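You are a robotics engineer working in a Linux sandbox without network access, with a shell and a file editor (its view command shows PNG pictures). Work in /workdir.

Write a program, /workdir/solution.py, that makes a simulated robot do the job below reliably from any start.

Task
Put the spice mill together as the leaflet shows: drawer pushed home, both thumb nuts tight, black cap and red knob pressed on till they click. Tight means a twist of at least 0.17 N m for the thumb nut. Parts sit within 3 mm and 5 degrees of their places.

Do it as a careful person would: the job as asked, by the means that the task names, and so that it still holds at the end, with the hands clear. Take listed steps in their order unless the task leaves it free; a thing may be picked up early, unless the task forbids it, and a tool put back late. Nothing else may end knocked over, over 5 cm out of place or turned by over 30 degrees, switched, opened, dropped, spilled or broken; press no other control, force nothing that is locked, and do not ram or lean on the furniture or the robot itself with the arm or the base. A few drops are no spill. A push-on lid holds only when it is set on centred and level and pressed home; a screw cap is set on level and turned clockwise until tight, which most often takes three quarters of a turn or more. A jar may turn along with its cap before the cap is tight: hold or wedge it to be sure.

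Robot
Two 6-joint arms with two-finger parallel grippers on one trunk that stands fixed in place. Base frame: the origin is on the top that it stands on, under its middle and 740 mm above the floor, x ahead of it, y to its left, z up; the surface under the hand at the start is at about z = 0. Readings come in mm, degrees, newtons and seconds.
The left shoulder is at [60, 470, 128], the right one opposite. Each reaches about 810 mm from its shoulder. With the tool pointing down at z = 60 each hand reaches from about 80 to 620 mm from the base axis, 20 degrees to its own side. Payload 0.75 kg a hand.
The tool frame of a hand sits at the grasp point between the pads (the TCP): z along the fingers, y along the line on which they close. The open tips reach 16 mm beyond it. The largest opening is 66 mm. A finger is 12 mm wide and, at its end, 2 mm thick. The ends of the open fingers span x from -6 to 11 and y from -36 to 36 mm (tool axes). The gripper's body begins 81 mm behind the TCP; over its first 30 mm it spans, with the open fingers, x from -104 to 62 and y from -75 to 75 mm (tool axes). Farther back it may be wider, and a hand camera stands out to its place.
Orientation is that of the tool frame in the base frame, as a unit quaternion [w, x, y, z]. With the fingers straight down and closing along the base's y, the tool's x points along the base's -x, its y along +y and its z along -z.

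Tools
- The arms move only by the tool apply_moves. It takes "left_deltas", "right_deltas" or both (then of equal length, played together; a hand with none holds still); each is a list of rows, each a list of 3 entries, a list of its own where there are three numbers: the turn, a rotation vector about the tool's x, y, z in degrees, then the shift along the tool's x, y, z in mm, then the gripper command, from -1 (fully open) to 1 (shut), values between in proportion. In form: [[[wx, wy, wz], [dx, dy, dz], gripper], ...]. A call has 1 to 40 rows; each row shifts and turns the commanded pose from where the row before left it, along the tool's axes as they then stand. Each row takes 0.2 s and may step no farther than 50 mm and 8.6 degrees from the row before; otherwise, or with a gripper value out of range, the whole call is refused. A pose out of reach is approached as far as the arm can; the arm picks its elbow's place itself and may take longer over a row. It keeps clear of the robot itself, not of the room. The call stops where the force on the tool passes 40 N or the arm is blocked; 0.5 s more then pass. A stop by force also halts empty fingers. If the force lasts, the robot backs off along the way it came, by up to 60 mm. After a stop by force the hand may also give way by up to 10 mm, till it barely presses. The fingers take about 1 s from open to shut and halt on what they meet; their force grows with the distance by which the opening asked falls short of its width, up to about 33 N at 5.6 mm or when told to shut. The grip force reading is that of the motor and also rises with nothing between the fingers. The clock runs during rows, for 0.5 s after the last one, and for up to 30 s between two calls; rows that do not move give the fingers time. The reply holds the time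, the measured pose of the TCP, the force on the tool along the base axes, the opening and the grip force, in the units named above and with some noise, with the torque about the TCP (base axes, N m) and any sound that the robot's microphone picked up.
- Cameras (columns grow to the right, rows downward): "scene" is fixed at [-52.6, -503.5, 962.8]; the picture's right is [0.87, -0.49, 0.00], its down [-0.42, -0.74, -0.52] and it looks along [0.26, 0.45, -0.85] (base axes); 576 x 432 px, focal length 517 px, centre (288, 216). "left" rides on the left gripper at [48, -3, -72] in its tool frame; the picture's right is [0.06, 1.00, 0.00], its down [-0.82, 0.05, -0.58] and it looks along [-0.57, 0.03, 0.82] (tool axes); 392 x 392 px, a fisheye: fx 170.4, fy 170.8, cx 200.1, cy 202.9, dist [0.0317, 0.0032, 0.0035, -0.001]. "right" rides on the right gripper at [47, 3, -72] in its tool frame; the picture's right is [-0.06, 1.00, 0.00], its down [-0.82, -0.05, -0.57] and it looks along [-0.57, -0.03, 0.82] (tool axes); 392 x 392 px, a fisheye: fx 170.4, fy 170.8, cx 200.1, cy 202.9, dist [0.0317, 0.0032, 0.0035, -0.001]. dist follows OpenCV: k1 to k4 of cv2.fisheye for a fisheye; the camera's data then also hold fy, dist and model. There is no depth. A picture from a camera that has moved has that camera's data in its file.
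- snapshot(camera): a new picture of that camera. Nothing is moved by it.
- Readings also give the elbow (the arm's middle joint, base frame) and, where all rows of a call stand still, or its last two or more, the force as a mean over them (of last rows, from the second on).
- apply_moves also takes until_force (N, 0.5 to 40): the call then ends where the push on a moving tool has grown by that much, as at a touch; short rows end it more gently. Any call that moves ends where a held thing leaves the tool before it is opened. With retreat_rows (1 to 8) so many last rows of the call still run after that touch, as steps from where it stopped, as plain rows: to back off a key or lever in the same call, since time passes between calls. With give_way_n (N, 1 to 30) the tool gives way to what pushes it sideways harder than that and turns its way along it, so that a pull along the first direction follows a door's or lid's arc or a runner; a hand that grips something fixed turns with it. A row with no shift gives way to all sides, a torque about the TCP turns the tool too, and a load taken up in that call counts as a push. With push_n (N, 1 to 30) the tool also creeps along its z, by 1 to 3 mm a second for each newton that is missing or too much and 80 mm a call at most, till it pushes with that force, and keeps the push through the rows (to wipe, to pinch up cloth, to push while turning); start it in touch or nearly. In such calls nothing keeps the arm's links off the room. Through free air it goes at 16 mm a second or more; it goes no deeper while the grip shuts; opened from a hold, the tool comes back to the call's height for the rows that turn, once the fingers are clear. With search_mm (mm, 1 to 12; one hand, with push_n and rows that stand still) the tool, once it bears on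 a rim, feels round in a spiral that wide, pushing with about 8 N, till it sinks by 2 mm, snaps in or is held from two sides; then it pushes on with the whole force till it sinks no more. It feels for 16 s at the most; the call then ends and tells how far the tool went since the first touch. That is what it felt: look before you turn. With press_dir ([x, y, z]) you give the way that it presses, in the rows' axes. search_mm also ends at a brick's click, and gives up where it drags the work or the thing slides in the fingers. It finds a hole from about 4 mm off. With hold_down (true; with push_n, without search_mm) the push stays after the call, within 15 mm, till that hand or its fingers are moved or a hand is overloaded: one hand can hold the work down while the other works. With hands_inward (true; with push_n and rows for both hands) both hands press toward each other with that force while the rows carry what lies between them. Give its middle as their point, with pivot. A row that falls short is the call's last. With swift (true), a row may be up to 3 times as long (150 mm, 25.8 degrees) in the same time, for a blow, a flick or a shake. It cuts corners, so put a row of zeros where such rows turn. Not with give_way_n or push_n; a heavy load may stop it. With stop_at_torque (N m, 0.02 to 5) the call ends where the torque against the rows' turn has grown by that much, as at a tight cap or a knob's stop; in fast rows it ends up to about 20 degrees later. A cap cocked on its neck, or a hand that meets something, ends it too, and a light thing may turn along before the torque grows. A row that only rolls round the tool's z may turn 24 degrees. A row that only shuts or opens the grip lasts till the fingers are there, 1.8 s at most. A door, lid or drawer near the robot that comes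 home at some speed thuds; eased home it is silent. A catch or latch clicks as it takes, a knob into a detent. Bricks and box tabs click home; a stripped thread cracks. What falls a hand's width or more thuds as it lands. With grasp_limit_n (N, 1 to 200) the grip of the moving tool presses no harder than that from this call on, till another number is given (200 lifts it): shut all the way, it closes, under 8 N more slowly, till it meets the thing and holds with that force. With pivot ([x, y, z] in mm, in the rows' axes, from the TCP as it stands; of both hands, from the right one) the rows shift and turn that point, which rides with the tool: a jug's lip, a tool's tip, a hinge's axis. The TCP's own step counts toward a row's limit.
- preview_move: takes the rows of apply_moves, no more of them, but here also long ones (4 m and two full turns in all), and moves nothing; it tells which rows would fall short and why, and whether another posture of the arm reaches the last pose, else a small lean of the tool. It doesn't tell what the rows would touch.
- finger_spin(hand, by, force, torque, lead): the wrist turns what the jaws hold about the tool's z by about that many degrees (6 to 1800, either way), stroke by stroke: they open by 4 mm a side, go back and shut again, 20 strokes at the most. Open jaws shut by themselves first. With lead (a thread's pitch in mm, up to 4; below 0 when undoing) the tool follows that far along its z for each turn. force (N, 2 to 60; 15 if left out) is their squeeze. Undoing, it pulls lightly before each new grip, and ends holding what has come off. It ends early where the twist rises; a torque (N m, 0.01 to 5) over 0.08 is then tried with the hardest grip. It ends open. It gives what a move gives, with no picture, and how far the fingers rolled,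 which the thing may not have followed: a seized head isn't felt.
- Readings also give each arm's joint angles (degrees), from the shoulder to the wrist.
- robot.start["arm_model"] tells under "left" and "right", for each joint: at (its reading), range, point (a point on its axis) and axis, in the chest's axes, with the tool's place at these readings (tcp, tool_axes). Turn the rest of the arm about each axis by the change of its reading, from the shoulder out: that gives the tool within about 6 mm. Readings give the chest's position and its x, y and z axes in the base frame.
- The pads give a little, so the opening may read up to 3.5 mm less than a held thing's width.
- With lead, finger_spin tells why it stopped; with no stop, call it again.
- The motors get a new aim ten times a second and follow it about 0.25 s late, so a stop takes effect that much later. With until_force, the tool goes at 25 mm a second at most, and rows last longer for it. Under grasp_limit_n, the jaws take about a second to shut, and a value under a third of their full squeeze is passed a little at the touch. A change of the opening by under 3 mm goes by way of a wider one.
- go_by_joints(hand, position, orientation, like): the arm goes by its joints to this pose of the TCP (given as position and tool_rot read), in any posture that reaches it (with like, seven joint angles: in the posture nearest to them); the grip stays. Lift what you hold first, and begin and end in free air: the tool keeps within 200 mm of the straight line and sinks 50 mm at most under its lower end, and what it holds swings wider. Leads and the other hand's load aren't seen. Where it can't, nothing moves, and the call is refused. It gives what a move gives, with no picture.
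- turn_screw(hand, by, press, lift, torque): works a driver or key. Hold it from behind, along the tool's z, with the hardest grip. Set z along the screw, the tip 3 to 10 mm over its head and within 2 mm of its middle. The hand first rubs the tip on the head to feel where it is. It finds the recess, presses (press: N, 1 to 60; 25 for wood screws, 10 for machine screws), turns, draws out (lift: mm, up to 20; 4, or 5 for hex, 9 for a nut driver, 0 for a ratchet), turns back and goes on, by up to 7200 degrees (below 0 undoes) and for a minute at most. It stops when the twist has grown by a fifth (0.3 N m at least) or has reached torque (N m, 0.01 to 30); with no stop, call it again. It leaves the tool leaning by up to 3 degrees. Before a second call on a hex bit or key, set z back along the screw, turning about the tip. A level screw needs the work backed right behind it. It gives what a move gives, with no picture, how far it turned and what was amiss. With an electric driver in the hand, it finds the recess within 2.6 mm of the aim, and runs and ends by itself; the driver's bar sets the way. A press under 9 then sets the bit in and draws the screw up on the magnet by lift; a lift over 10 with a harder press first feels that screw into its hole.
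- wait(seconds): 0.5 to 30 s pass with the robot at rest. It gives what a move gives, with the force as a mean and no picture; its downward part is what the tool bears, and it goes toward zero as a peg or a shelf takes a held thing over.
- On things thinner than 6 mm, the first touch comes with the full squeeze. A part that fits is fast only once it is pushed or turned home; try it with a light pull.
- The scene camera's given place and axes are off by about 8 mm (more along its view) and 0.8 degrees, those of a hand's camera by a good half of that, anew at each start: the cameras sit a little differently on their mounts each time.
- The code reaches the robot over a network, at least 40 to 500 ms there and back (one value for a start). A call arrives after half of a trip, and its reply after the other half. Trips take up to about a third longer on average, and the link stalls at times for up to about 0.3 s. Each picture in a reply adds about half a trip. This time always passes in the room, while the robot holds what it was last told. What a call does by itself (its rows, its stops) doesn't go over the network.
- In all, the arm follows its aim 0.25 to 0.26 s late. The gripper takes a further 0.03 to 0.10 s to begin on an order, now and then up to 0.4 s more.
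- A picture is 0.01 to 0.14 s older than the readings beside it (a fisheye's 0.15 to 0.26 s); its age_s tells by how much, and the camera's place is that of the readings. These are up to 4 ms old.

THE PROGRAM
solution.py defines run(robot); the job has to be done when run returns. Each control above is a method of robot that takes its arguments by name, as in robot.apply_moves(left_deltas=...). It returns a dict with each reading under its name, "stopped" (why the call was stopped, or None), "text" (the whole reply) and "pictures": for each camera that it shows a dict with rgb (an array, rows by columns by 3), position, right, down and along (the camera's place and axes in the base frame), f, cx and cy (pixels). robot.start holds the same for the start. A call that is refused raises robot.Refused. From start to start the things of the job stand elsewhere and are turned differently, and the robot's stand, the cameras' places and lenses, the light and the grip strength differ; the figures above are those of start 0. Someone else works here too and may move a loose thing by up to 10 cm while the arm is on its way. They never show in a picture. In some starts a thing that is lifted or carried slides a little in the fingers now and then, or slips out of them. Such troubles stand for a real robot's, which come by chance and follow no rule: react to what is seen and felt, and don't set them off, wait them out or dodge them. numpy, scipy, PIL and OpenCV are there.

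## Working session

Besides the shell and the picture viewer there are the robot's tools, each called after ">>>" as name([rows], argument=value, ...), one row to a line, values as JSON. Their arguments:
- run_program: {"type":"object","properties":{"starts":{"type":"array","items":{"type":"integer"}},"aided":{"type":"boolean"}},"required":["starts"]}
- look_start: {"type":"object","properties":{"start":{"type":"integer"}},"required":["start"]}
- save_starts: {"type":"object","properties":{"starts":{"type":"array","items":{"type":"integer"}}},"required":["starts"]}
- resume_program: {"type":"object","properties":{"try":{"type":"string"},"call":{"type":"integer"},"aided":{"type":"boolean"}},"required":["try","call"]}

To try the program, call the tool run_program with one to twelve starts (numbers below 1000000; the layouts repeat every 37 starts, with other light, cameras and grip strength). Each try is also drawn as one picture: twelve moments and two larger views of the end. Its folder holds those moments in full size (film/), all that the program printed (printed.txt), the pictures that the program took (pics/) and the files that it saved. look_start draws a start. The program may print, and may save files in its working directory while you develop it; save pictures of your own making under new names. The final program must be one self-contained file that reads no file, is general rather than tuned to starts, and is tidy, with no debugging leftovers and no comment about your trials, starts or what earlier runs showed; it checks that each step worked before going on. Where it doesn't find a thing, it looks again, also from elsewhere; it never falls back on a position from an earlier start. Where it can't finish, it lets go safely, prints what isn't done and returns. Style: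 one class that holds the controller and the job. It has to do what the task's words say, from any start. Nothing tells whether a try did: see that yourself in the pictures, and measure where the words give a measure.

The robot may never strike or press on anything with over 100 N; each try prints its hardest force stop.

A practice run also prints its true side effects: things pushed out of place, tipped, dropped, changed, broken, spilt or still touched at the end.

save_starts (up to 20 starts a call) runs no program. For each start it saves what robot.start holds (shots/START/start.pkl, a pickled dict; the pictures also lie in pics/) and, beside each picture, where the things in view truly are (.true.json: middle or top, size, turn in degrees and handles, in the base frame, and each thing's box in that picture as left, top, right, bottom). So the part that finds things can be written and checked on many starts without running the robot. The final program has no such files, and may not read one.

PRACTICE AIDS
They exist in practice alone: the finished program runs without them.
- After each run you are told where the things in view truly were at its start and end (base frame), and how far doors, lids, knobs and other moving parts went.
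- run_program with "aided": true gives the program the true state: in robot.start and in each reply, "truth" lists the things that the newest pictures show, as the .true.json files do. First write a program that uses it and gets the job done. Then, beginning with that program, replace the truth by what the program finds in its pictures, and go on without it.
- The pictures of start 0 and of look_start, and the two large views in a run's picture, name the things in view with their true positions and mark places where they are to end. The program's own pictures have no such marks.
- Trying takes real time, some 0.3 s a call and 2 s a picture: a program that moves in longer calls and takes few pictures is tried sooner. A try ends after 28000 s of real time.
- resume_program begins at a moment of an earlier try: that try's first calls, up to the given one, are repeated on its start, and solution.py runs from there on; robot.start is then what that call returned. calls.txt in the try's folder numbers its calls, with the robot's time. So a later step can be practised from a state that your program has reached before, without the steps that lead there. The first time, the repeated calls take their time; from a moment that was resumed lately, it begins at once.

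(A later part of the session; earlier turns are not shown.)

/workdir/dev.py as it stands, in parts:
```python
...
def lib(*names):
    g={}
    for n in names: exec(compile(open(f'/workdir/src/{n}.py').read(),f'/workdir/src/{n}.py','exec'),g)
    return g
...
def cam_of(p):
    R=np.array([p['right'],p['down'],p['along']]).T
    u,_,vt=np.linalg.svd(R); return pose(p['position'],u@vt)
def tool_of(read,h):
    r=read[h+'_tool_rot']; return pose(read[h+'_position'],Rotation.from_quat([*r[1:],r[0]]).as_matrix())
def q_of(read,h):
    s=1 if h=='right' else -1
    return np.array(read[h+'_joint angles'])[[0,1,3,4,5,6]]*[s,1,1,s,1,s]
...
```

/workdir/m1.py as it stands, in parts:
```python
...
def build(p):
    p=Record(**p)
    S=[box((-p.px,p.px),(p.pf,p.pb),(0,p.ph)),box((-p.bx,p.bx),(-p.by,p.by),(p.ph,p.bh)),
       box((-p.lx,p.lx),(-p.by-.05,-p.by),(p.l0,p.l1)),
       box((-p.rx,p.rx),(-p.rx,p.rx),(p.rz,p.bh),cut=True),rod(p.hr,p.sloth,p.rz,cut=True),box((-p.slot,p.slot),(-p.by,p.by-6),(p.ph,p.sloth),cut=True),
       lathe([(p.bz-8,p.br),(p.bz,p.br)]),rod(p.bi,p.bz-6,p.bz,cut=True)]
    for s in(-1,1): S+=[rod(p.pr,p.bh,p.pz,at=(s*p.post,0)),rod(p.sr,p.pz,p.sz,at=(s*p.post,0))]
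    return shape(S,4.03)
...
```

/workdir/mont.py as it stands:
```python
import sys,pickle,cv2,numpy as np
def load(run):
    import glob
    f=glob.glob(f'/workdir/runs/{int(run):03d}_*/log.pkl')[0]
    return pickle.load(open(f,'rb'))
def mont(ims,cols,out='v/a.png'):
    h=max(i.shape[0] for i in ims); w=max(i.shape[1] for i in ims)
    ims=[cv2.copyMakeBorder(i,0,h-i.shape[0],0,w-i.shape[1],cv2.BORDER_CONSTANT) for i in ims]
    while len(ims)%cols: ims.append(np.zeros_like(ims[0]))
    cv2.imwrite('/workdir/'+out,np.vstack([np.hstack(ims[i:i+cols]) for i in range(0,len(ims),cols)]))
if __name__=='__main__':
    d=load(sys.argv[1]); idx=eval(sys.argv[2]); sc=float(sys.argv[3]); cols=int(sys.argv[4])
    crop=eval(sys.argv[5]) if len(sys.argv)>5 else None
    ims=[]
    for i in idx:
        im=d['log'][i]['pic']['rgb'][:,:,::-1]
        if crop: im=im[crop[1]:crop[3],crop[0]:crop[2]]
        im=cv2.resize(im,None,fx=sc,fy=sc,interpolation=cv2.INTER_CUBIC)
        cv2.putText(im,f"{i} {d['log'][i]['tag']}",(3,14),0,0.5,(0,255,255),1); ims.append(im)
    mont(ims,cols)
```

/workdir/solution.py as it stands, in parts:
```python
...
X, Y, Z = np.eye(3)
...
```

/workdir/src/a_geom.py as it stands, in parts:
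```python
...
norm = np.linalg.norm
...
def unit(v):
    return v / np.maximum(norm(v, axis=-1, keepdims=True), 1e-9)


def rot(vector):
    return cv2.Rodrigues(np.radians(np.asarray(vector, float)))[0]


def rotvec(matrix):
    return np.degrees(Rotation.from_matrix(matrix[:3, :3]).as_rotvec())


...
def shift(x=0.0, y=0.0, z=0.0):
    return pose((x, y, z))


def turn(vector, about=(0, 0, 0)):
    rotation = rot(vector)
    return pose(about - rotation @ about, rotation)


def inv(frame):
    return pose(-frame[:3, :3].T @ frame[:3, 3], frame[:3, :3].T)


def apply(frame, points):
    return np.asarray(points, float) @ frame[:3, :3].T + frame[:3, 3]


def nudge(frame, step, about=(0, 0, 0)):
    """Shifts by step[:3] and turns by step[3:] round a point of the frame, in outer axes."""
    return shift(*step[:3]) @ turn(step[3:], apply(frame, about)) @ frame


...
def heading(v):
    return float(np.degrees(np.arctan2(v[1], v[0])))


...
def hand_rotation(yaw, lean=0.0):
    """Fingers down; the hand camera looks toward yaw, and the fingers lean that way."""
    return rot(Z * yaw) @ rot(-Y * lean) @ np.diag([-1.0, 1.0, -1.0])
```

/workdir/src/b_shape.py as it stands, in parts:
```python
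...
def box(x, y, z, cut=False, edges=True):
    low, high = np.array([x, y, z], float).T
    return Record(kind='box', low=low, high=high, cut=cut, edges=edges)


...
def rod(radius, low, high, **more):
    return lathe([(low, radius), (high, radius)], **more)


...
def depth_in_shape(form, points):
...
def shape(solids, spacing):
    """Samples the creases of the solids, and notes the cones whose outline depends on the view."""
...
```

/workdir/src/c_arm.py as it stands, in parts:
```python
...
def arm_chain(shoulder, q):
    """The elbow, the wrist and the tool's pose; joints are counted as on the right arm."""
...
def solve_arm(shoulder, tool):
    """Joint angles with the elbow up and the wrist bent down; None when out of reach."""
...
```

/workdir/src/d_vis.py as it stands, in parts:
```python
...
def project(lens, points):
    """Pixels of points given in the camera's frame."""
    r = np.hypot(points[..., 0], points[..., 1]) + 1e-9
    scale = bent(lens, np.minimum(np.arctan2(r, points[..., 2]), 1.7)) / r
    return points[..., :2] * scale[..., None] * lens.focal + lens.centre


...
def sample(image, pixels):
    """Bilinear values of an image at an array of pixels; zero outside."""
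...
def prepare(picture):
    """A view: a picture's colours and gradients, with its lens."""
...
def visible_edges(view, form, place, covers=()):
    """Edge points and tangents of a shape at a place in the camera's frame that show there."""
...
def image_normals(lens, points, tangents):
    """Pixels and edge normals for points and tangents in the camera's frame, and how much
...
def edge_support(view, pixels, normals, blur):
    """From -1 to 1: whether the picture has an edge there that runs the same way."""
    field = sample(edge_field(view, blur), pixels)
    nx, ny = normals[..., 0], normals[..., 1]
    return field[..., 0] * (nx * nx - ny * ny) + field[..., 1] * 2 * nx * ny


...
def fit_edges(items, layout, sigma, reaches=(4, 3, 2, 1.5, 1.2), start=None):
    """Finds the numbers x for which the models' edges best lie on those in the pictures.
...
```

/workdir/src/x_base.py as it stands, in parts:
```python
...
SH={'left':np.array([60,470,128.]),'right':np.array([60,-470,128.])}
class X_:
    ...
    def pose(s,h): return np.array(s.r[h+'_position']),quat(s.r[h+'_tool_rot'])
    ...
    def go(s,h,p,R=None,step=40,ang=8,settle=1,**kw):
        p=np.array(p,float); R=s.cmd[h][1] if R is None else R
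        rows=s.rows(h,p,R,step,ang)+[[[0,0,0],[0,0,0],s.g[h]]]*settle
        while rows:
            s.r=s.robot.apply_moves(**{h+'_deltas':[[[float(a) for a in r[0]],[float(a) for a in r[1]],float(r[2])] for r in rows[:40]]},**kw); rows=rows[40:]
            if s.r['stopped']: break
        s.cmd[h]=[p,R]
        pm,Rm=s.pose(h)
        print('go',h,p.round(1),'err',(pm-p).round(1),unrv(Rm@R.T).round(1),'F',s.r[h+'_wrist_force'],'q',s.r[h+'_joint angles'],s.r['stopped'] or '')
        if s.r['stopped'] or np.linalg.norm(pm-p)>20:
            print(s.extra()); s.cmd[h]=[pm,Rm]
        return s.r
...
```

```bash
cd /workdir; cat > src/e_hand.py <<'E'


# ---------------------------------------------------------------- the hand

TIP = 16.0
PAD_X = 3.5
FINGER_LINES = (((8.5, 0, 16), (-1.1, 0, 16), 6), ((-1.1, 0, 16), (-24, 6.33, -47.1), 24),
                ((8.5, 2.28, 16), (16.74, 18.87, -24.1), 16))
FINGER_CORNERS = np.array([(8.5, 0, 16), (-1.1, 0, 16), (8.5, 2.3, 16), (-27, 6.5, -56),
                           (-20, 8, -80), (20, 23, -36), (30, 24, -45), (33, 24, -55),
                           (30, 5, -47), (20, 26, -80)])


def finger_edges(width):
    """The fingers' outline as the hand camera sees it, in the tool's frame."""
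    points, tangents = [], []
    for side in (-1, 1):
        for a, b, count in FINGER_LINES:
            a, b = ((np.array(p) + Y * width / 2) * (1, side, 1) for p in (a, b))
            along = (np.arange(count)[:, None] + 0.7) / (count + 0.4)
            points.append(a + along * (b - a))
            tangents.append(np.tile(unit(b - a), (count, 1)))
    return Record(points=np.vstack(points), tangents=np.vstack(tangents), cones=[], solids=[],
                  low=np.zeros(3), high=np.zeros(3))


def mask_fingers(view, mount, width):
    """Marks the fingers and the gripper's body as not free in a hand camera's view."""
    taken = np.zeros(view.free.shape, np.uint8)
    along = np.linspace(0, 1, 8)[:, None, None, None]
    for side in (-1, 1):
        corners = (FINGER_CORNERS + Y * width / 2) * (1, side, 1)
        filled = (corners[:, None] * along + corners[None] * (1 - along)).reshape(-1, 3)
        pixels = project(view.lens, apply(inv(mount), filled))
        cv2.fillConvexPoly(taken, cv2.convexHull(np.round(pixels).astype(np.int32)), 1)
    taken[335:] = 1
    view.free = view.free * (cv2.dilate(taken, np.ones((5, 5), np.uint8)) == 0)
    view.fields = {}


def find_mount(views, nominal):
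    """The camera's true seat on the hand, from views that show the fingers."""
    forms = [finger_edges(view.width) for view in views]
    offsets = np.stack(np.meshgrid(*[np.arange(-13, 14, 1.0)] * 3), -1).reshape(-1, 3)
    score = -0.0002 * (offsets ** 2).sum(1)
    for view, form in zip(views, forms):
        pixels, normals, _ = image_normals(view.lens,
                                           apply(inv(nominal), form.points - offsets[:, None]),
                                           (form.tangents @ nominal[:3, :3])[None])
        score = score + edge_support(view, pixels, normals, 1.0).mean(1)
    found = fit_edges([(view, form, ()) for view, form in zip(views, forms)],
                      lambda x: [inv(nudge(nominal, x))] * len(views),
                      (12, 12, 12, 1, 1, 1), (2, 1.5, 1.2, 1.2),
                      np.r_[offsets[score.argmax()], 0, 0, 0])
    return nudge(nominal, found.x), found.score
E
cat >> dev.py <<'E'
G=lib('a_geom','b_shape','c_arm','d_vis','e_hand'); globals().update({k:v for k,v in G.items() if not k.startswith('__')})
def views_of(run):
    d=load(run); st=d['start']; out=[]; mounts={}
    for h in('left','right'):
        vs=[]
        for p,w in [(st['pictures'][h],st[h+'_width'])]+[(l['pic'],l['read'][h+'_width']) for l in d['log'] if l['cam']==h and l['tag']=='fing' and l['read'][h+'_width']>15]:
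            v=prepare(p); v.width=w; vs.append(v)
        mounts[h],sc=find_mount(vs,inv(tool_of(st,h))@cam_of(st['pictures'][h]))
    for l in d['log']:
        h=l['cam']; v=prepare(l['pic']); v.hand=h; v.tag=l['tag']; v.l=l
        if h!='scene':
            v.width=l['read'][h+'_width']; mask_fingers(v,mounts[h],v.width); v.read=tool_of(l['read'],h); v.mount=mounts[h]; v.cam=v.read@mounts[h]; v.q=q_of(l['read'],h)
        else: v.cam=cam_of(l['pic'])
        out.append(v)
    return d,out
def tpose(d,name,i=0):
    t=[t for t in d['start']['truth'] if t['name']==name][i]; return pose([*t['centre'][:2],0],rot(Z*t['yaw']))
E
cat > e1.py <<'E'
from dev import *
import m1
par=dict(px=70,pf=-115,pb=60,ph=12,bx=52,by=52,bh=80,rx=25,rz=74,hr=18,post=42,pr=6,pz=126,sr=3,sz=148,br=8,bi=4.5,bz=63,slot=29.5,sloth=52,lx=36,l0=57,l1=72)
mill=m1.build(par); wb=shape([box((-120,120),(-115,115),(0,17))],6); cb=shape([box((-100,100),(-80,80),(0,10))],6)
res=[]
for run in (5,6):
    d,vs=views_of(run)
    W=[(mill,tpose(d,'spice mill body')@shift(0,27.5)),(wb,tpose(d,'mill works board')),(cb,tpose(d,'mill crank board'))]
    ims=[]
    for i,v in enumerate(vs):
        if v.tag in('leaf',) or (run==6 and i>24): continue
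        rng=np.random.default_rng(0); cam=v.cam
        for r in range(4):
            E=[(apply(w,P),T@w[:3,:3].T) for f,w in W for P,T in [visible_edges(v,f,inv(cam)@w)]]
            P=np.vstack([e[0] for e in E]);T=np.vstack([e[1] for e in E]); k=max(1,len(P)//200); P=P[::k];T=T[::k]
            if len(P)<30: break
            st=rng.normal(size=(3000,6))*[5,5,5,2.5,2.5,2]*0.55**r; st[0]=0
            R=Rotation.from_rotvec(np.radians(st[:,3:])).as_matrix()@cam[:3,:3]
            px,nn,_=image_normals(v.lens,np.einsum('npi,nij->npj',P-cam[:3,3]-st[:,None,:3],R),np.einsum('pi,nij->npj',T,R))
            cam=nudge(cam,st[edge_support(v,px,nn,3*.7**r).mean(1).argmax()])
        if len(P)<30: continue
        f=fit_edges([(v,a,()) for a,_ in W],lambda x:[inv(nudge(cam,x))@w for _,w in W],(10,10,10,4,4,4)); cam=nudge(cam,f.x)
        sd=np.sqrt(np.diag(np.linalg.inv(f.information)))*.5
        T=cam@inv(v.mount); e=inv(v.read)@T
        print(run,i,v.hand[0],v.q.round(0),'dp',(T[:3,3]-v.read[:3,3]).round(1),'dr',rotvec(T@inv(v.read)).round(1),'sc %.2f'%f.score,'sd %.1f %.1f'%(sd[:3].max(),sd[3:].max()))
        res.append((run,i,v.hand,v.q,v.read,T,f.information,f.score,v.mount,v.l['read'][v.hand+'_wrist_force']))
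pickle.dump(res,open('e1.pkl','wb'))
E
time python3 e1.py
```

```text
5 6 l [-58.  20.  70.   0.  91. -58.] dp [-1.4 -8.5 -1.9] dr [-2.7 -0.8 -2.3] sc 0.36 sd 0.2 0.0
5 7 l [-58.  20.  70.   0.  91. -13.] dp [-4.4 -9.1 -1.3] dr [-2.4 -1.6 -2.3] sc 0.40 sd 0.1 0.0
5 8 l [-57.  20.  70.   0.  91.  33.] dp [-4.6 -8.6 -1.1] dr [-2.4 -1.6 -2.4] sc 0.42 sd 0.1 0.0
5 9 l [-57.  21.  69.   0.  91.  79.] dp [-4.3 -8.8 -0.9] dr [-2.1 -1.4 -2.4] sc 0.42 sd 0.1 0.0
5 10 l [-56.  47.  25.  -1. 125.   8.] dp [-4.3 -9.3 -3.1] dr [-2.8 -1.3 -2.3] sc 0.39 sd 0.1 0.0
5 11 l [-56.  18.  75.  -3.  85. -81.] dp [-4.3 -8.9 -0.9] dr [-2.2 -2.4 -1.9] sc 0.40 sd 0.1 0.0
5 12 l [-66.   3. 100.  14.  62. -52.] dp [-7.9 -8.6  1. ] dr [-2.  -1.8 -3.2] sc 0.39 sd 0.1 0.0
5 13 l [ -88.   11.  109.   40.   64. -108.] dp [-15.   -7.8  -3.6] dr [-0.7  0.9 -3.4] sc 0.33 sd 0.2 0.1
5 14 l [ -86.   16.  109.   42.   60. -110.] dp [-16.3  -7.6  -5.9] dr [-0.4  0.1 -3.2] sc 0.28 sd 0.3 0.1
5 15 l [-38.  18.  93.  -1.  68. -37.] dp [-1.  -4.  -1.9] dr [-2.4 -2.8 -2.2] sc 0.47 sd 0.6 0.2
5 16 l [-34.   7. 114. -14.  42.  36.] dp [ 0.6 -3.9  0. ] dr [-0.4 -2.5 -2. ] sc 0.31 sd 0.4 0.2
5 17 l [-12. -12. 131.  -1.  60. -11.] dp [-0.2 -3.6  1.8] dr [-0.4 -3.  -1.9] sc 0.51 sd 0.9 0.2
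5 18 l [ -6. -18. 137. -11.  54.  60.] dp [-1.  -0.9  2.7] dr [ 0.3 -3.2 -1.1] sc 0.27 sd 0.4 0.1
5 19 l [-24. -35. 155.  20.  33. -38.] dp [-12.3  -3.4   3.8] dr [-1.5  0.2 -0.5] sc 0.35 sd 0.7 0.1
5 20 l [  2. -35. 149.  -2.  66.   2.] dp [4.8 0.4 0.2] dr [-0.6  0.3 -2. ] sc 0.53 sd 0.7 0.2
5 21 l [ -1. -38. 149.  -2.  68.  79.] dp [-0.  -1.1  3.1] dr [-0.2 -2.9 -1.8] sc 0.24 sd 0.3 0.1
5 22 l [-27. -44. 151.  17.  72. -92.] dp [ 4.3 12.6 16.7] dr [-0.6  1.7 -2.7] sc 0.53 sd 1.4 0.4
5 23 l [ -1.   3. 110.  -4.  68.   1.] dp [-0.3 -2.8  4.4] dr [ 0.9 -3.  -1.7] sc 0.53 sd 2.3 0.6
5 24 l [ -2. -18. 139.  -5.  31.   1.] dp [ -2.9   7.4 -21.8] dr [1.7 5.  0.3] sc 0.46 sd 3.1 1.2
5 25 l [  5.  -0. 114. -14.  65.  81.] dp [0.1 2.5 7.6] dr [1.9 0.1 1.3] sc 0.21 sd 0.7 0.2
5 26 l [-50. -20. 136.  31.  48. -68.] dp [-8.3 -9.5  1. ] dr [-0.8 -1.6 -3.1] sc 0.35 sd 0.4 0.1
5 27 l [ -51.  -11.  144.   61.   35. -100.] dp [-10.7  -9.3  -2.2] dr [-0.2  0.7 -3.5] sc 0.39 sd 0.7 0.2
5 28 l [-32.  -6. 111.   6.  67. -34.] dp [-1.3 -7.7  0.5] dr [-0.7 -2.7 -2.1] sc 0.46 sd 0.5 0.1
5 29 r [ 40. -18. 143.  -0.  55.  40.] dp [ 0.5 -1.1  6.7] dr [-3.   1.9 -2.4] sc 0.56 sd 1.4 0.6
5 30 r [ 78. -31. 159. -41.  53. 104.] dp [ 0.1 -7.5 13.3] dr [-0.3  1.6 -1.6] sc 0.49 sd 1.1 0.3
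5 31 r [ 60.  -3. 125.   2.  61.  59.] dp [ 0.2 -2.   3.6] dr [-0.8  0.6 -2.1] sc 0.43 sd 0.5 0.1
5 32 r [ 67. -16. 139.  -8.  40.  27.] dp [ 1.  -1.1  3.9] dr [-0.8  1.5 -2.7] sc 0.37 sd 0.4 0.1
5 33 r [ 49.  -9. 133.  25.  54. -86.] dp [ 1.4 -1.2  5.8] dr [-1.1  2.7 -1.6] sc 0.44 sd 0.9 0.3
5 34 r [38. 28. 82.  2. 73. 37.] dp [-4.8  1.9 11.1] dr [-2.6 -5.2 -2. ] sc 0.50 sd 3.9 1.1
5 35 r [ 44.   8. 120. -27.  19.  37.] dp [-0.7 -3.5  7.8] dr [-1.6 -0.9 -2.7] sc 0.45 sd 1.7 0.4
5 36 r [53. 44. 52. -1. 82.  8.] dp [0.7 0.3 3. ] dr [-3.6  0.3 -2.3] sc 0.42 sd 0.6 0.2
5 37 r [ 56.  21. 103. -20.  23.  28.] dp [-2.8  1.   8.3] dr [-6.8 -0.8 -5.7] sc 0.38 sd 0.7 0.3
5 38 r [57. 38. 64. -1. 78. 12.] dp [ 2.1 -3.3  2.3] dr [-0.8  1.  -2.3] sc 0.44 sd 0.1 0.1
5 39 r [ 62.  17. 109. -31.  22.  42.] dp [ 5.3 -2.3  0.4] dr [ 0.3  1.9 -1.7] sc 0.36 sd 0.2 0.1
6 0 r [ 13.  -7. 129.  -1.  68.  -7.] dp [9.  4.5 9.2] dr [-4.1  0.2  5. ] sc 0.57 sd 2.1 0.6
6 1 r [ 13.  -6. 129.  -1.  68.  -7.] dp [13.6 -6.2 23.2] dr [-3.3 -0.7  4.7] sc 0.61 sd 4.0 0.8
6 2 r [ 12.  -6. 129.  -1.  68.  -7.] dp [12.9 -7.5 24.1] dr [-3.  -1.2  4.6] sc 0.60 sd 4.0 0.8
6 3 r [ 12.  -6. 129.  -1.  68.  -7.] dp [13.4 -5.  22. ] dr [-3.5 -0.6  4.8] sc 0.60 sd 4.0 0.8
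6 4 r [ 12.  -6. 129.  -1.  68.  -7.] dp [13.  -6.2 23.3] dr [-3.3 -0.9  4.7] sc 0.60 sd 2.7 0.5
6 5 r [ 12.  -6. 129.  -1.  68.  -7.] dp [14.  -6.9 24.4] dr [-3.3 -0.6  4.7] sc 0.62 sd 2.6 0.4
6 6 l [-82.  10. 107.  10.  67.  63.] dp [5.3 4.9 1.2] dr [ 0.8 -0.6  2.8] sc 0.44 sd 0.1 0.0
6 7 l [-82.  11. 107.  10.  67.  64.] dp [5.2 4.7 1. ] dr [ 0.9 -0.6  2.8] sc 0.42 sd 0.1 0.0
6 8 l [-82.  11. 107.  10.  67.  64.] dp [5.2 4.5 1.1] dr [ 0.9 -0.6  2.9] sc 0.43 sd 0.1 0.0
6 9 l [-82.  11. 107.  10.  67.  64.] dp [5.2 4.5 1. ] dr [ 0.8 -0.6  2.9] sc 0.43 sd 0.1 0.0
6 10 l [-82.  11. 107.  10.  67.  63.] dp [5.3 4.7 1.1] dr [ 0.8 -0.6  2.8] sc 0.42 sd 0.1 0.0
6 11 l [-82.  11. 107.  10.  66.  63.] dp [5.1 4.8 1. ] dr [ 0.9 -0.5  2.9] sc 0.41 sd 0.1 0.0
6 12 l [-63.  16.  77.  -0.  88. 118.] dp [3.  4.  0.4] dr [ 1.9 -0.1  3. ] sc 0.46 sd 0.1 0.0
6 13 l [-49.  34.  50. -20. 112. 126.] dp [3.9 3.7 0.6] dr [3.2 0.8 2.3] sc 0.48 sd 0.1 0.0
6 14 l [-48.  14.  83. -20.  85.  90.] dp [ 2.7  4.1 -0.7] dr [2.5 1.6 2.3] sc 0.47 sd 0.2 0.1
6 15 l [-63.  16.  78.  -0.  86.  28.] dp [4.1 4.7 1. ] dr [1.4 0.1 3.1] sc 0.49 sd 0.1 0.0
6 16 l [-52.  -4. 107. -17.  60.  45.] dp [ 2.1  5.5 -1. ] dr [1.2 1.9 2.3] sc 0.47 sd 0.1 0.0
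6 17 l [-73. -12. 116.  17.  51. -36.] dp [ 5.8  5.1 -0.8] dr [-0.   0.8  2.8] sc 0.46 sd 0.1 0.0
6 18 l [-81.   7.  92.  25.  78. -85.] dp [5.6 4.2 2.9] dr [-0.3 -0.6  3.4] sc 0.48 sd 0.1 0.0
6 19 l [-63.  16.  78.   0.  86. -63.] dp [3.8 4.5 0.4] dr [ 1.5 -0.4  3. ] sc 0.50 sd 0.1 0.0
6 20 l [ -73.   24.   65.   13.   99. -116.] dp [4.2 4.1 1.6] dr [ 1.1 -1.4  3.2] sc 0.48 sd 0.1 0.0
6 21 l [ -63.   18.   77.    0.   87. -152.] dp [3.8 4.7 0.4] dr [ 2.1 -0.3  3.1] sc 0.48 sd 0.1 0.0
6 22 l [ -67.   36.   45.    6.  114. -155.] dp [3.5 3.6 2.4] dr [ 2.  -1.3  3.2] sc 0.45 sd 0.1 0.0
6 23 l [-63.  34.  46.  -1. 115.  -3.] dp [3.8 3.8 2.1] dr [ 1.8 -1.   3.4] sc 0.48 sd 0.1 0.0
6 24 l [-63.  13.  68.  -0. 100.  -3.] dp [3.8 4.8 0.8] dr [ 1.3 -0.4  3.3] sc 0.47 sd 0.2 0.0
real	0m42.621s
user	0m41.693s
sys	0m1.626s
```

```bash
cd /workdir; cat > e2.py <<'E'
from dev import *
from scipy.optimize import least_squares
res=pickle.load(open('e1.pkl','rb'))
def levers(q):
    e,w,T=arm_chain(np.zeros(3),q); rad=rot(Z*q[0])[:,0]; tz=T[:3,2]
    fore=rot(Z*q[0])@rot(Y*(q[1]+q[2]-90)); a5=(fore@rot(X*q[3]))[:,1]
    g=np.cross(tz,-Z)
    return np.array([0,(e@rad*1.0+w@rad*1.2)/600,((w-e)@rad*1.2+100*tz@rad)/360,g@fore[:,0],g@a5,0])
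for run,h in((5,'left'),(6,'left')):
    R=[r for r in res if r[0]==run and r[2]==h and np.sqrt(np.diag(np.linalg.inv(r[6])))[:3].max()<.9 and r[7]>.3]
    sh=np.array([60,470,128.])
    for sag in(0,1):
        def errs(x):
            out=[]
            for r in R:
                q=solve_arm(sh,r[4]); T=arm_chain(sh,q+x[:6]+sag*x[6:12]*levers(q))[2]
                C=shift(*x[12:14])@turn(Z*x[14],(280,80,0))@T@nudge(r[8],x[15:21]); Cm=r[5]@r[8]
                out.append((np.r_[Cm[:3,3]-C[:3,3],rotvec(Cm@inv(C))],r[5][:3,3]-(C@inv(r[8]))[:3,3],solve_arm(sh,r[5])-solve_arm(sh,C@inv(r[8]))))
            return out
        def f(x):
            o=[np.linalg.cholesky(np.linalg.inv(np.linalg.inv(r[6])*.25+np.diag([.4,.4,.4,.15,.15,.15])**2)).T@e[0] for r,e in zip(R,errs(x))]
            return np.r_[np.concatenate(o),x/np.r_[[3]*6,[2]*6,.3,.3,.3,.3,.3,.3,.2,.2,.2]]
        s=least_squares(f,np.zeros(21),loss='soft_l1'); print(run,'sag',sag,s.cost.round(1),'\n',s.x.round(2))
    for r,e in zip(R,errs(s.x)): print(r[1],r[3].round(0),e[1].round(1),e[0][3:].round(2),'dq',e[2].round(2),r[9])
E
python3 e2.py
```

```text
5 sag 0 70.6 
 [-1.33 -0.32  0.79  0.15 -3.22  2.19  0.   -0.   -0.    0.   -0.    0.
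 -0.33  2.8   1.11  0.49  0.15 -0.13  0.08 -0.16 -0.05]
5 sag 1 63.4 
 [-1.38 -0.2   0.75  0.28 -3.05  2.13  0.   -0.04 -0.12  1.54  0.05  0.
 -0.33  3.02  1.08  0.39  0.2   0.02  0.15 -0.3  -0.06]
6 [-58.  20.  70.   0.  91. -58.] [ 3.2  0.3 -0.9] [-0.44  1.12  0.04] dq [ 0.88  0.45 -0.53 -1.22  0.28  0.86] [-6.0, 9.3, -4.6]
7 [-58.  20.  70.   0.  91. -13.] [ 0.1 -0.3 -0.3] [-0.03  0.16  0.12] dq [ 0.05  0.11 -0.12 -0.15  0.07 -0.06] [1.5, -5.6, 2.0]
8 [-57.  20.  70.   0.  91.  33.] [-0.3  0.2  0. ] [-0.05 -0.1   0.02] dq [-0.05 -0.13  0.2   0.06 -0.16 -0.07] [0.2, 0.2, 1.0]
9 [-57.  21.  69.   0.  91.  79.] [-0.1  0.   0.2] [ 0.06 -0.04  0.01] dq [-0.04  0.01 -0.04  0.07  0.06 -0.05] [-5.8, 8.1, -3.2]
10 [-56.  47.  25.  -1. 125.   8.] [-0.2  0.3  0. ] [-0.09 -0.04 -0.17] dq [-0.01 -0.34  0.61  0.03 -0.37  0.18] [-4.1, 6.2, -1.9]
11 [-56.  18.  75.  -3.  85. -81.] [-0.2 -0.6 -0.1] [-0.19 -0.12  0.28] dq [-0.07 -0.09  0.17  0.03 -0.32 -0.35] [7.9, -10.8, 2.0]
12 [-66.   3. 100.  14.  62. -52.] [-0.1  0.7  0.1] [-0.05 -0.31 -0.2 ] dq [-0.07 -0.23  0.33  0.29 -0.27 -0.  ] [3.7, -8.3, 0.7]
13 [ -88.   11.  109.   40.   64. -108.] [-1.1  0.2  0. ] [ 0.22 -0.02  0.14] dq [-0.18  0.1  -0.15 -0.12  0.39 -0.05] [0.4, -1.1, 3.7]
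16 [-34.   7. 114. -14.  42.  36.] [ 2.7 -0.2 -1.1] [ 0.29  0.76 -0.1 ] dq [ 0.36  0.85 -1.08 -0.22  1.11  0.38] [5.5, -4.3, -0.3]
26 [-50. -20. 136.  31.  48. -68.] [-0.2  0.4  1.6] [ 0.56 -0.53  0.32] dq [-0.69  0.   -0.16  1.1   0.91 -1.25] [0.4, 0.3, 4.2]
6 sag 0 48.7 
 [ 0.42  0.22 -0.16  0.76  1.38 -3.56  0.   -0.   -0.   -0.   -0.    0.
  0.28 -2.01 -0.94  0.23  0.13 -0.87  0.15 -0.32 -0.06]
6 sag 1 47.2 
 [ 0.41  0.21 -0.07  0.77  1.45 -3.57 -0.    0.02 -0.15  0.05  0.5  -0.
  0.28 -1.94 -0.95  0.24  0.12 -0.64  0.15 -0.34 -0.05]
6 [-82.  10. 107.  10.  67.  63.] [-0.1  0.2 -0. ] [-0.09 -0.03 -0.11] dq [-0.02 -0.1   0.14  0.03 -0.15  0.06] [0.7, -0.6, 3.5]
7 [-82.  11. 107.  10.  67.  64.] [-0.2 -0.  -0.2] [ 0.01 -0.03 -0.14] dq [-0.05  0.01  0.02  0.05 -0.04  0.07] [-0.3, 0.7, 0.5]
8 [-82.  11. 107.  10.  67.  64.] [-0.1 -0.2 -0.1] [ 0.01  0.05 -0.08] dq [-0.    0.03 -0.03 -0.04 -0.01  0.09] [0.1, 3.0, 1.5]
9 [-82.  11. 107.  10.  67.  64.] [-0.1 -0.2 -0.3] [-0.11  0.07 -0.06] dq [ 0.01 -0.02  0.07 -0.07 -0.16  0.08] [-1.3, 2.3, -0.1]
10 [-82.  11. 107.  10.  67.  63.] [-0.1  0.  -0.1] [-0.02  0.01 -0.14] dq [-0.01 -0.02  0.05  0.   -0.08  0.11] [0.7, 2.2, 0.1]
11 [-82.  11. 107.  10.  66.  63.] [-0.2  0.1 -0.2] [-0.02  0.07 -0.08] dq [ 0.01 -0.03  0.07 -0.07 -0.08  0.1 ] [-0.9, -3.0, 1.6]
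12 [-63.  16.  77.  -0.  88. 118.] [-0.5 -0.5 -0.1] [ 0.1  -0.28 -0.07] dq [-0.23  0.02 -0.01  0.29 -0.05 -0.17] [-3.5, 8.0, -4.1]
13 [-49.  34.  50. -20. 112. 126.] [ 0.6 -0.2  0.3] [0.02 0.33 0.01] dq [ 0.12  0.39 -0.64 -0.28  0.49 -0.08] [-8.8, 9.7, -3.4]
14 [-48.  14.  83. -20.  85.  90.] [ 0.  -0.  -0.3] [0.22 0.11 0.03] dq [-0.03  0.16 -0.17  0.07  0.21 -0.14] [7.5, -7.6, 1.9]
15 [-63.  16.  78.  -0.  86.  28.] [0.4 0.4 0.5] [0.12 0.09 0.06] dq [ 0.08  0.06 -0.18 -0.03  0.27  0.02] [-4.6, 8.4, -3.6]
16 [-52.  -4. 107. -17.  60.  45.] [-0.1  1.3  0.3] [-0.07 -0.01  0.19] dq [ 0.11 -0.28  0.28 -0.03 -0.08 -0.05] [6.2, -7.1, 1.2]
17 [-73. -12. 116.  17.  51. -36.] [ 0.7  0.3 -0.3] [-0.13  0.09 -0.12] dq [ 0.25 -0.07  0.14 -0.28 -0.28  0.41] [2.6, -6.5, 0.3]
18 [-81.   7.  92.  25.  78. -85.] [ 0.5 -0.2  1.3] [-0.11  0.47  0.2 ] dq [ 0.28  0.02 -0.42 -0.52  0.26  0.31] [-0.9, 7.5, -2.8]
19 [-63.  16.  78.   0.  86. -63.] [-0.2 -0.  -0.1] [ 0.    0.03 -0.02] dq [-0.01  0.    0.01 -0.03  0.    0.01] [-4.6, 7.8, -3.3]
20 [ -73.   24.   65.   13.   99. -116.] [ 0.2 -0.2  0.2] [ 0.1   0.01 -0.02] dq [ 0.01  0.13 -0.22  0.03  0.17  0.08] [-3.2, 10.4, -4.3]
21 [ -63.   18.   77.    0.   87. -152.] [ 0.  -0.  -0.2] [ 0.04 -0.    0.07] dq [-0.01  0.03 -0.02  0.02  0.02 -0.08] [6.0, -10.7, 1.4]
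22 [ -67.   36.   45.    6.  114. -155.] [ 0.1 -0.5  1. ] [0.07 0.05 0.02] dq [-0.    0.32 -0.73  0.01  0.5   0.05] [-5.6, 13.4, -6.1]
23 [-63.  34.  46.  -1. 115.  -3.] [0.1 0.2 1. ] [0.2  0.03 0.25] dq [ 0.02  0.22 -0.53 -0.    0.51 -0.24] [-6.6, 11.7, -5.2]
24 [-63.  13.  68.  -0. 100.  -3.] [-0.2  0.5  0.1] [-0.02 -0.19  0.03] dq [-0.07 -0.19  0.24  0.16 -0.15 -0.08] [5.6, -10.1, 4.0]
```

```bash
cd /workdir
python3 - <<'E'
from dev import *
o=[]
for s in range(40):
    st=pickle.load(open(f'shots/{s}/start.pkl','rb')); r=[]
    for h in('left','right'):
        v=prepare(st['pictures'][h]); v.width=66; m,sc=find_mount([v],inv(tool_of(st,h))@cam_of(st['pictures'][h]))
        f=finger_edges(66); pl=inv(m); px,nn,_=image_normals(v.lens,apply(pl,f.points),f.tangents@pl[:3,:3].T)
        p=sample(v.lab[...,0],px[:,None]+np.array([-4,-.5,.5,4])[:,None]*nn[:,None]); k=np.abs(p[:,3]-p[:,0])>25
        r+=[np.median((p[k,2]-p[k,1])/(p[k,3]-p[k,0])),sc]
    o.append(f'{s}:{r[0]:.2f}/{r[2]:.2f}({r[1]:.1f},{r[3]:.1f})')
print(' '.join(o))
E
```

```text
0:0.36/0.60(0.7,0.8) 1:0.57/0.37(0.7,0.8) 2:0.55/0.49(0.7,0.7) 3:0.37/0.47(0.7,0.8) 4:0.40/0.42(0.7,0.7) 5:0.48/0.40(0.7,0.7) 6:0.47/0.44(0.7,0.8) 7:0.53/0.54(0.6,0.7) 8:0.45/0.36(0.7,0.7) 9:0.46/0.50(0.7,0.6) 10:0.50/0.45(0.7,0.7) 11:0.36/0.54(0.6,0.7) 12:0.45/0.47(0.7,0.8) 13:0.59/0.40(0.8,0.8) 14:0.61/0.60(0.7,0.8) 15:0.49/0.43(0.8,0.8) 16:0.46/0.48(0.7,0.7) 17:0.51/0.43(0.7,0.7) 18:0.45/0.47(0.7,0.7) 19:0.36/0.36(0.7,0.7) 20:0.39/0.51(0.7,0.7) 21:0.45/0.42(0.7,0.8) 22:0.44/0.37(0.7,0.7) 23:0.45/0.42(0.7,0.7) 24:0.35/0.37(0.7,0.7) 25:0.43/0.56(0.7,0.8) 26:0.46/0.45(0.7,0.7) 27:0.32/0.51(0.6,0.8) 28:0.50/0.60(0.7,0.8) 29:0.52/0.47(0.8,0.8) 30:0.48/0.58(0.7,0.7) 31:0.46/0.48(0.7,0.8) 32:0.48/0.44(0.8,0.8) 33:0.43/0.62(0.7,0.7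) 34:0.61/0.34(0.7,0.6) 35:0.47/0.40(0.8,0.7) 36:0.60/0.48(0.8,0.8) 37:0.44/0.35(0.6,0.7) 38:0.51/0.50(0.7,0.7) 39:0.62/0.42(0.8,0.7)
```

```bash
cd /workdir; cat >> src/e_hand.py <<'E'


def hand_balls(width):
    """Balls (x, y, z, radius) that fill the hand, in the tool's frame."""
    balls = []
    for z in (14.5, 11, 7, 2, -4, -12, -22, -33, -45, -58, -70):
        back = min(TIP - z, 66)
        radius = min(1.15 + 0.157 * back, 10)
        low, high = -1.1 - 0.363 * back + radius, 8.5 + 0.2 * back - radius
        high += 9 * (z < -40)
        for x in np.linspace(low, high, 2 + int((high - low) / radius / 1.6)):
            balls += [(x, side * (width / 2 + 0.1 * back + radius), z, radius) for side in (-1, 1)]
    balls += [(x, y, -92, 15) for x in (-20, 0, 20) for y in np.linspace(-62, 62, 8)]
    balls += [(x, y, -76, 10) for x in (-14, 14) for y in np.linspace(-60, 60, 7)]
    balls += [(52, 0, -78, 13), (38, 0, -88, 10), (-80, 0, -128, 30), (-50, 0, -130, 22),
              (0, 0, -125, 34), (0, 0, -160, 36), (0, 0, -200, 40)]
    return np.array(balls, float)
E
cat > src/x3.py <<'E'
import time,pickle
class Logger:
    def __init__(s,robot):
        s.r=robot; s.start=robot.start; s.Refused=robot.Refused; s.calls=[]; s.log=[]; s.last=robot.start; s.tag=''
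    def __getattr__(s,name):
        def call(**kw):
            t=time.time(); r=getattr(s.r,name)(**kw)
            lean={k:v for k,v in r.items() if k not in('pictures','truth')}
            s.calls.append((name,kw,lean,time.time()-t,s.tag))
            if name=='snapshot': s.log.append(dict(cam=kw['camera'],tag=s.tag,pic=r['pictures'][kw['camera']],truth=r.get('truth'),read={k:v for k,v in s.last.items() if k not in('pictures','truth')},call=len(s.calls)))
            elif 't' in r: s.last=r
            return r
        return call
    def save(s): pickle.dump(dict(log=s.log,calls=s.calls,start=dict(s.start)),open('log.pkl','wb'))
def run(robot):
    t0=time.time(); print('wall',t0)
    lg=Logger(robot); x=X_(lg)
    T=robot.start['truth']; obs=[(shape([box(*[(-a/2,a/2) for a in t['size']],edges=False)],9),pose(t['centre'],rot(Z*t['yaw']))) for t in T if 'leaflet' not in t['name']]
    obs.append((shape([rod(55,0,600,edges=False)],9),pose()))
    lf=[t for t in T if 'leaflet' in t['name']][0]
    obs.append((shape([box((-210,210),(0,20),(0,300),edges=False)],9),pose([*lf['centre'][:2],0],rot(Z*lf['yaw']))@shift(0,-96)@turn(-27*X)))
    B=hand_balls(66)
    def clear(Tl):
        P=apply(Tl,B[:,:3]); return min([(P[:,2]-B[:,3]).min()]+[(-depth_in_shape(f,apply(inv(p),P))-B[:,3]).min() for f,p in obs])
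    def ok(h,Tl):
        q=solve_arm(SH[h],Tl); return q is not None and 22<q[2]<165 and 12<q[4]<120 and -90<q[1]<66 and abs(q[5])<165 and abs(q[3])<80
    def jmove(h,Tl):
        q0=solve_arm(SH[h],pose(*x.cmd[h])); q1=solve_arm(SH[h],Tl); n=1
        while 1:
            Ps=[arm_chain(SH[h],q0+(q1-q0)*k/n)[2] for k in range(n+1)]; D=[inv(a)@b for a,b in zip(Ps,Ps[1:])]
            if all(norm(d[:3,3])<48 and norm(rotvec(d))<8.4 for d in D): break
            n+=1
        return [[rotvec(d).tolist(),d[:3,3].tolist(),-1] for d in D],min(clear(p) for p in Ps)
    def go(h,Tl):
        A=pose(*x.cmd[h])
        for zz in (0,120,160,200,230):
            way=[p for p in (shift(z=max(0,zz-A[2,3]))@A,shift(z=max(0,zz-Tl[2,3]))@Tl) if zz]+[Tl]
            if not all(ok(h,p) for p in way): continue
            rows=[];c=99
            for p in way:
                r,cc=jmove(h,p); rows+=r; c=min(c,cc); x.cmd[h]=[p[:3,3],p[:3,:3]]
            if c>10:
                rows.append([[0,0,0],[0,0,0],-1])
                while rows:
                    x.r=lg.apply_moves(**{h+'_deltas':rows[:40]}); rows=rows[40:]
                if x.r['stopped']: print('STOP',x.r['stopped'])
                return True
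            x.cmd[h]=[A[:3,3],A[:3,:3]]
        return False
    try:
        for h,names in (('right',['spacer collar','thumb nut','spindle cap','crank knob','mill crank']),('left',['copper hopper','burr spindle','ring burr','mill bridge','mill drawer'])):
            for name in names:
                t=[t for t in T if t['name']==name and t['tilt']<20][0]; c=np.array(t['centre']); rad=heading(c-SH[h]); n=0; lg.tag=name
                views=[(0,0),(0,42),(-60,40),(60,40),(90,0)] if name in('mill crank','ring burr','mill drawer') else [(0,0),(0,45),(50,35)]
                if name=='burr spindle': views=[(0,48),(-40,45),(40,45),(0,0)]
                for dy,lean in views:
                    for dist in (95,110,125,140,160):
                        R=hand_rotation(rad+dy,lean); a=np.radians(20 if name!='burr spindle' else 35)
                        cc=c+[0,0,45 if name=='burr spindle' and lean<47 else 0]
                        Tl=pose(cc-R@(np.array([48,0,-72.])+dist*np.array([-np.sin(a),0,np.cos(a)])),R)
                        if ok(h,Tl) and clear(Tl)>14 and go(h,Tl): lg.snapshot(camera=h); n+=1; break
                print(name,n)
            go(h,pose([300,-450 if h=='right' else 450,230],hand_rotation(0)))
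    finally:
        lg.save(); print('wall end',time.time(),time.time()-t0)
E
cat src/a_geom.py src/b_shape.py src/c_arm.py src/d_vis.py src/e_hand.py src/x_base.py src/x3.py > solution.py
```

```text
(no output)
```

>>> run_program(starts=[14,28], aided=true)

```text
start 14: the program ran to its end; ended at 85 s after 44 calls; force stops 0; side effects: none; picture: runs/007_start14/film.png
truly, at the start (base frame, mm): spice mill body middle [328.0, -38.0, 74.0], turned -106.0 degrees; mill drawer middle [143.0, 254.0, 28.0], turned 71.0 degrees; ring burr middle [459.0, 296.0, 13.0], turned 43.0 degrees; burr spindle middle [366.0, 222.0, 67.0], turned -99.0 degrees; copper hopper middle [294.0, 101.0, 23.0], turned 105.0 degrees; mill bridge middle [324.0, 342.0, 29.0], turned -99.0 degrees; spacer collar middle [424.0, -389.0, 9.0], turned 13.0 degrees; mill crank middle [144.0, -75.0, 11.0], turned -166.0 degrees; thumb nut middle [378.0, -302.0, 12.0], turned -43.0 degrees; thumb nut middle [429.0, -316.0, 7.0], turned 20.0 degrees; spindle cap middle [324.0, -234.0, 18.0], turned -144.0 degrees; crank knob middle [154.0, -183.0, 18.0], turned 103.0 degrees; mill crank board middle [292.0, -260.0, 5.0], turned -91.0 degrees; spice mill leaflet middle [556.0, 34.0, 133.0], turned -91.0 degrees; mill works board middle [302.0, 302.0, 12.0], turned -99.0 degrees
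truly, at the end (base frame, mm): spice mill body middle [328.0, -38.0, 74.0], turned -106.0 degrees; mill drawer middle [143.0, 254.0, 28.0], turned 71.0 degrees; ring burr middle [459.0, 296.0, 13.0], turned 43.0 degrees; burr spindle middle [366.0, 222.0, 67.0], turned -99.0 degrees; copper hopper middle [294.0, 101.0, 23.0], turned 105.0 degrees; mill bridge middle [324.0, 342.0, 29.0], turned -99.0 degrees; spacer collar middle [424.0, -389.0, 9.0], turned 13.0 degrees; mill crank middle [144.0, -75.0, 11.0], turned -166.0 degrees; thumb nut middle [378.0, -302.0, 12.0], turned -43.0 degrees; thumb nut middle [429.0, -316.0, 7.0], turned 20.0 degrees; spindle cap middle [324.0, -234.0, 18.0], turned -144.0 degrees; crank knob middle [154.0, -183.0, 18.0], turned 103.0 degrees; shipping label middle [195.0, 620.0, 75.0], turned -90.0 degrees; label feeder middle [221.0, 620.0, 38.0], turned -90.0 degrees; mill works board middle [302.0, 302.0, 12.0], turned -99.0 degrees; mill crank board middle [292.0, -260.0, 5.0], turned -91.0 degrees
wall 1797919550.462568
spacer collar 2
thumb nut 2
spindle cap 2
crank knob 2
mill crank 0
copper hopper 1
burr spindle 3
ring burr 3
mill bridge 2
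mill drawer 4
wall end 1797919667.1721323 116.70956516265869

start 28: the program ran to its end; ended at 87 s after 54 calls; force stops 0; side effects: none; picture: runs/007_start28/film.png
truly, at the start (base frame, mm): spice mill body middle [228.0, 44.0, 74.0], turned -90.0 degrees; mill drawer middle [212.0, 260.0, 35.0], turned 142.0 degrees; ring burr middle [235.0, 456.0, 17.0], turned 50.0 degrees; burr spindle middle [394.0, 240.0, 67.0], turned -92.0 degrees; copper hopper middle [414.0, 126.0, 23.0], turned 60.0 degrees; mill bridge middle [339.0, 355.0, 29.0], turned -92.0 degrees; spacer collar middle [457.0, -74.0, 9.0], turned 169.0 degrees; mill crank middle [336.0, -253.0, 21.0], turned 105.0 degrees; thumb nut middle [205.0, -232.0, 17.0], turned -154.0 degrees; thumb nut middle [305.0, -347.0, 17.0], turned 34.0 degrees; spindle cap middle [422.0, -343.0, 8.0], turned 15.0 degrees; crank knob middle [419.0, -121.0, 18.0], turned -123.0 degrees; mill crank board middle [285.0, -255.0, 5.0], turned -77.0 degrees; mill works board middle [322.0, 313.0, 12.0], turned -92.0 degrees; spice mill leaflet middle [602.0, 35.0, 133.0], turned -92.0 degrees
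truly, at the end (base frame, mm): spice mill body middle [228.0, 44.0, 74.0], turned -90.0 degrees; mill drawer middle [212.0, 260.0, 35.0], turned 142.0 degrees; ring burr middle [235.0, 456.0, 17.0], turned 50.0 degrees; burr spindle middle [394.0, 240.0, 67.0], turned -92.0 degrees; copper hopper middle [414.0, 126.0, 23.0], turned 60.0 degrees; mill bridge middle [339.0, 355.0, 29.0], turned -92.0 degrees; spacer collar middle [457.0, -74.0, 9.0], turned 169.0 degrees; mill crank middle [336.0, -253.0, 21.0], turned 105.0 degrees; thumb nut middle [205.0, -232.0, 17.0], turned -154.0 degrees; thumb nut middle [305.0, -347.0, 17.0], turned 34.0 degrees; spindle cap middle [458.0, -286.0, 8.0], turned 38.0 degrees; crank knob middle [419.0, -121.0, 18.0], turned -123.0 degrees; mill crank board middle [285.0, -255.0, 5.0], turned -77.0 degrees; mill works board middle [322.0, 313.0, 12.0], turned -92.0 degrees
wall 1797919549.4384232
spacer collar 2
thumb nut 2
spindle cap 2
crank knob 2
mill crank 4
copper hopper 1
burr spindle 3
ring burr 4
mill bridge 2
mill drawer 4
wall end 1797919674.3075788 124.8691565990448
```

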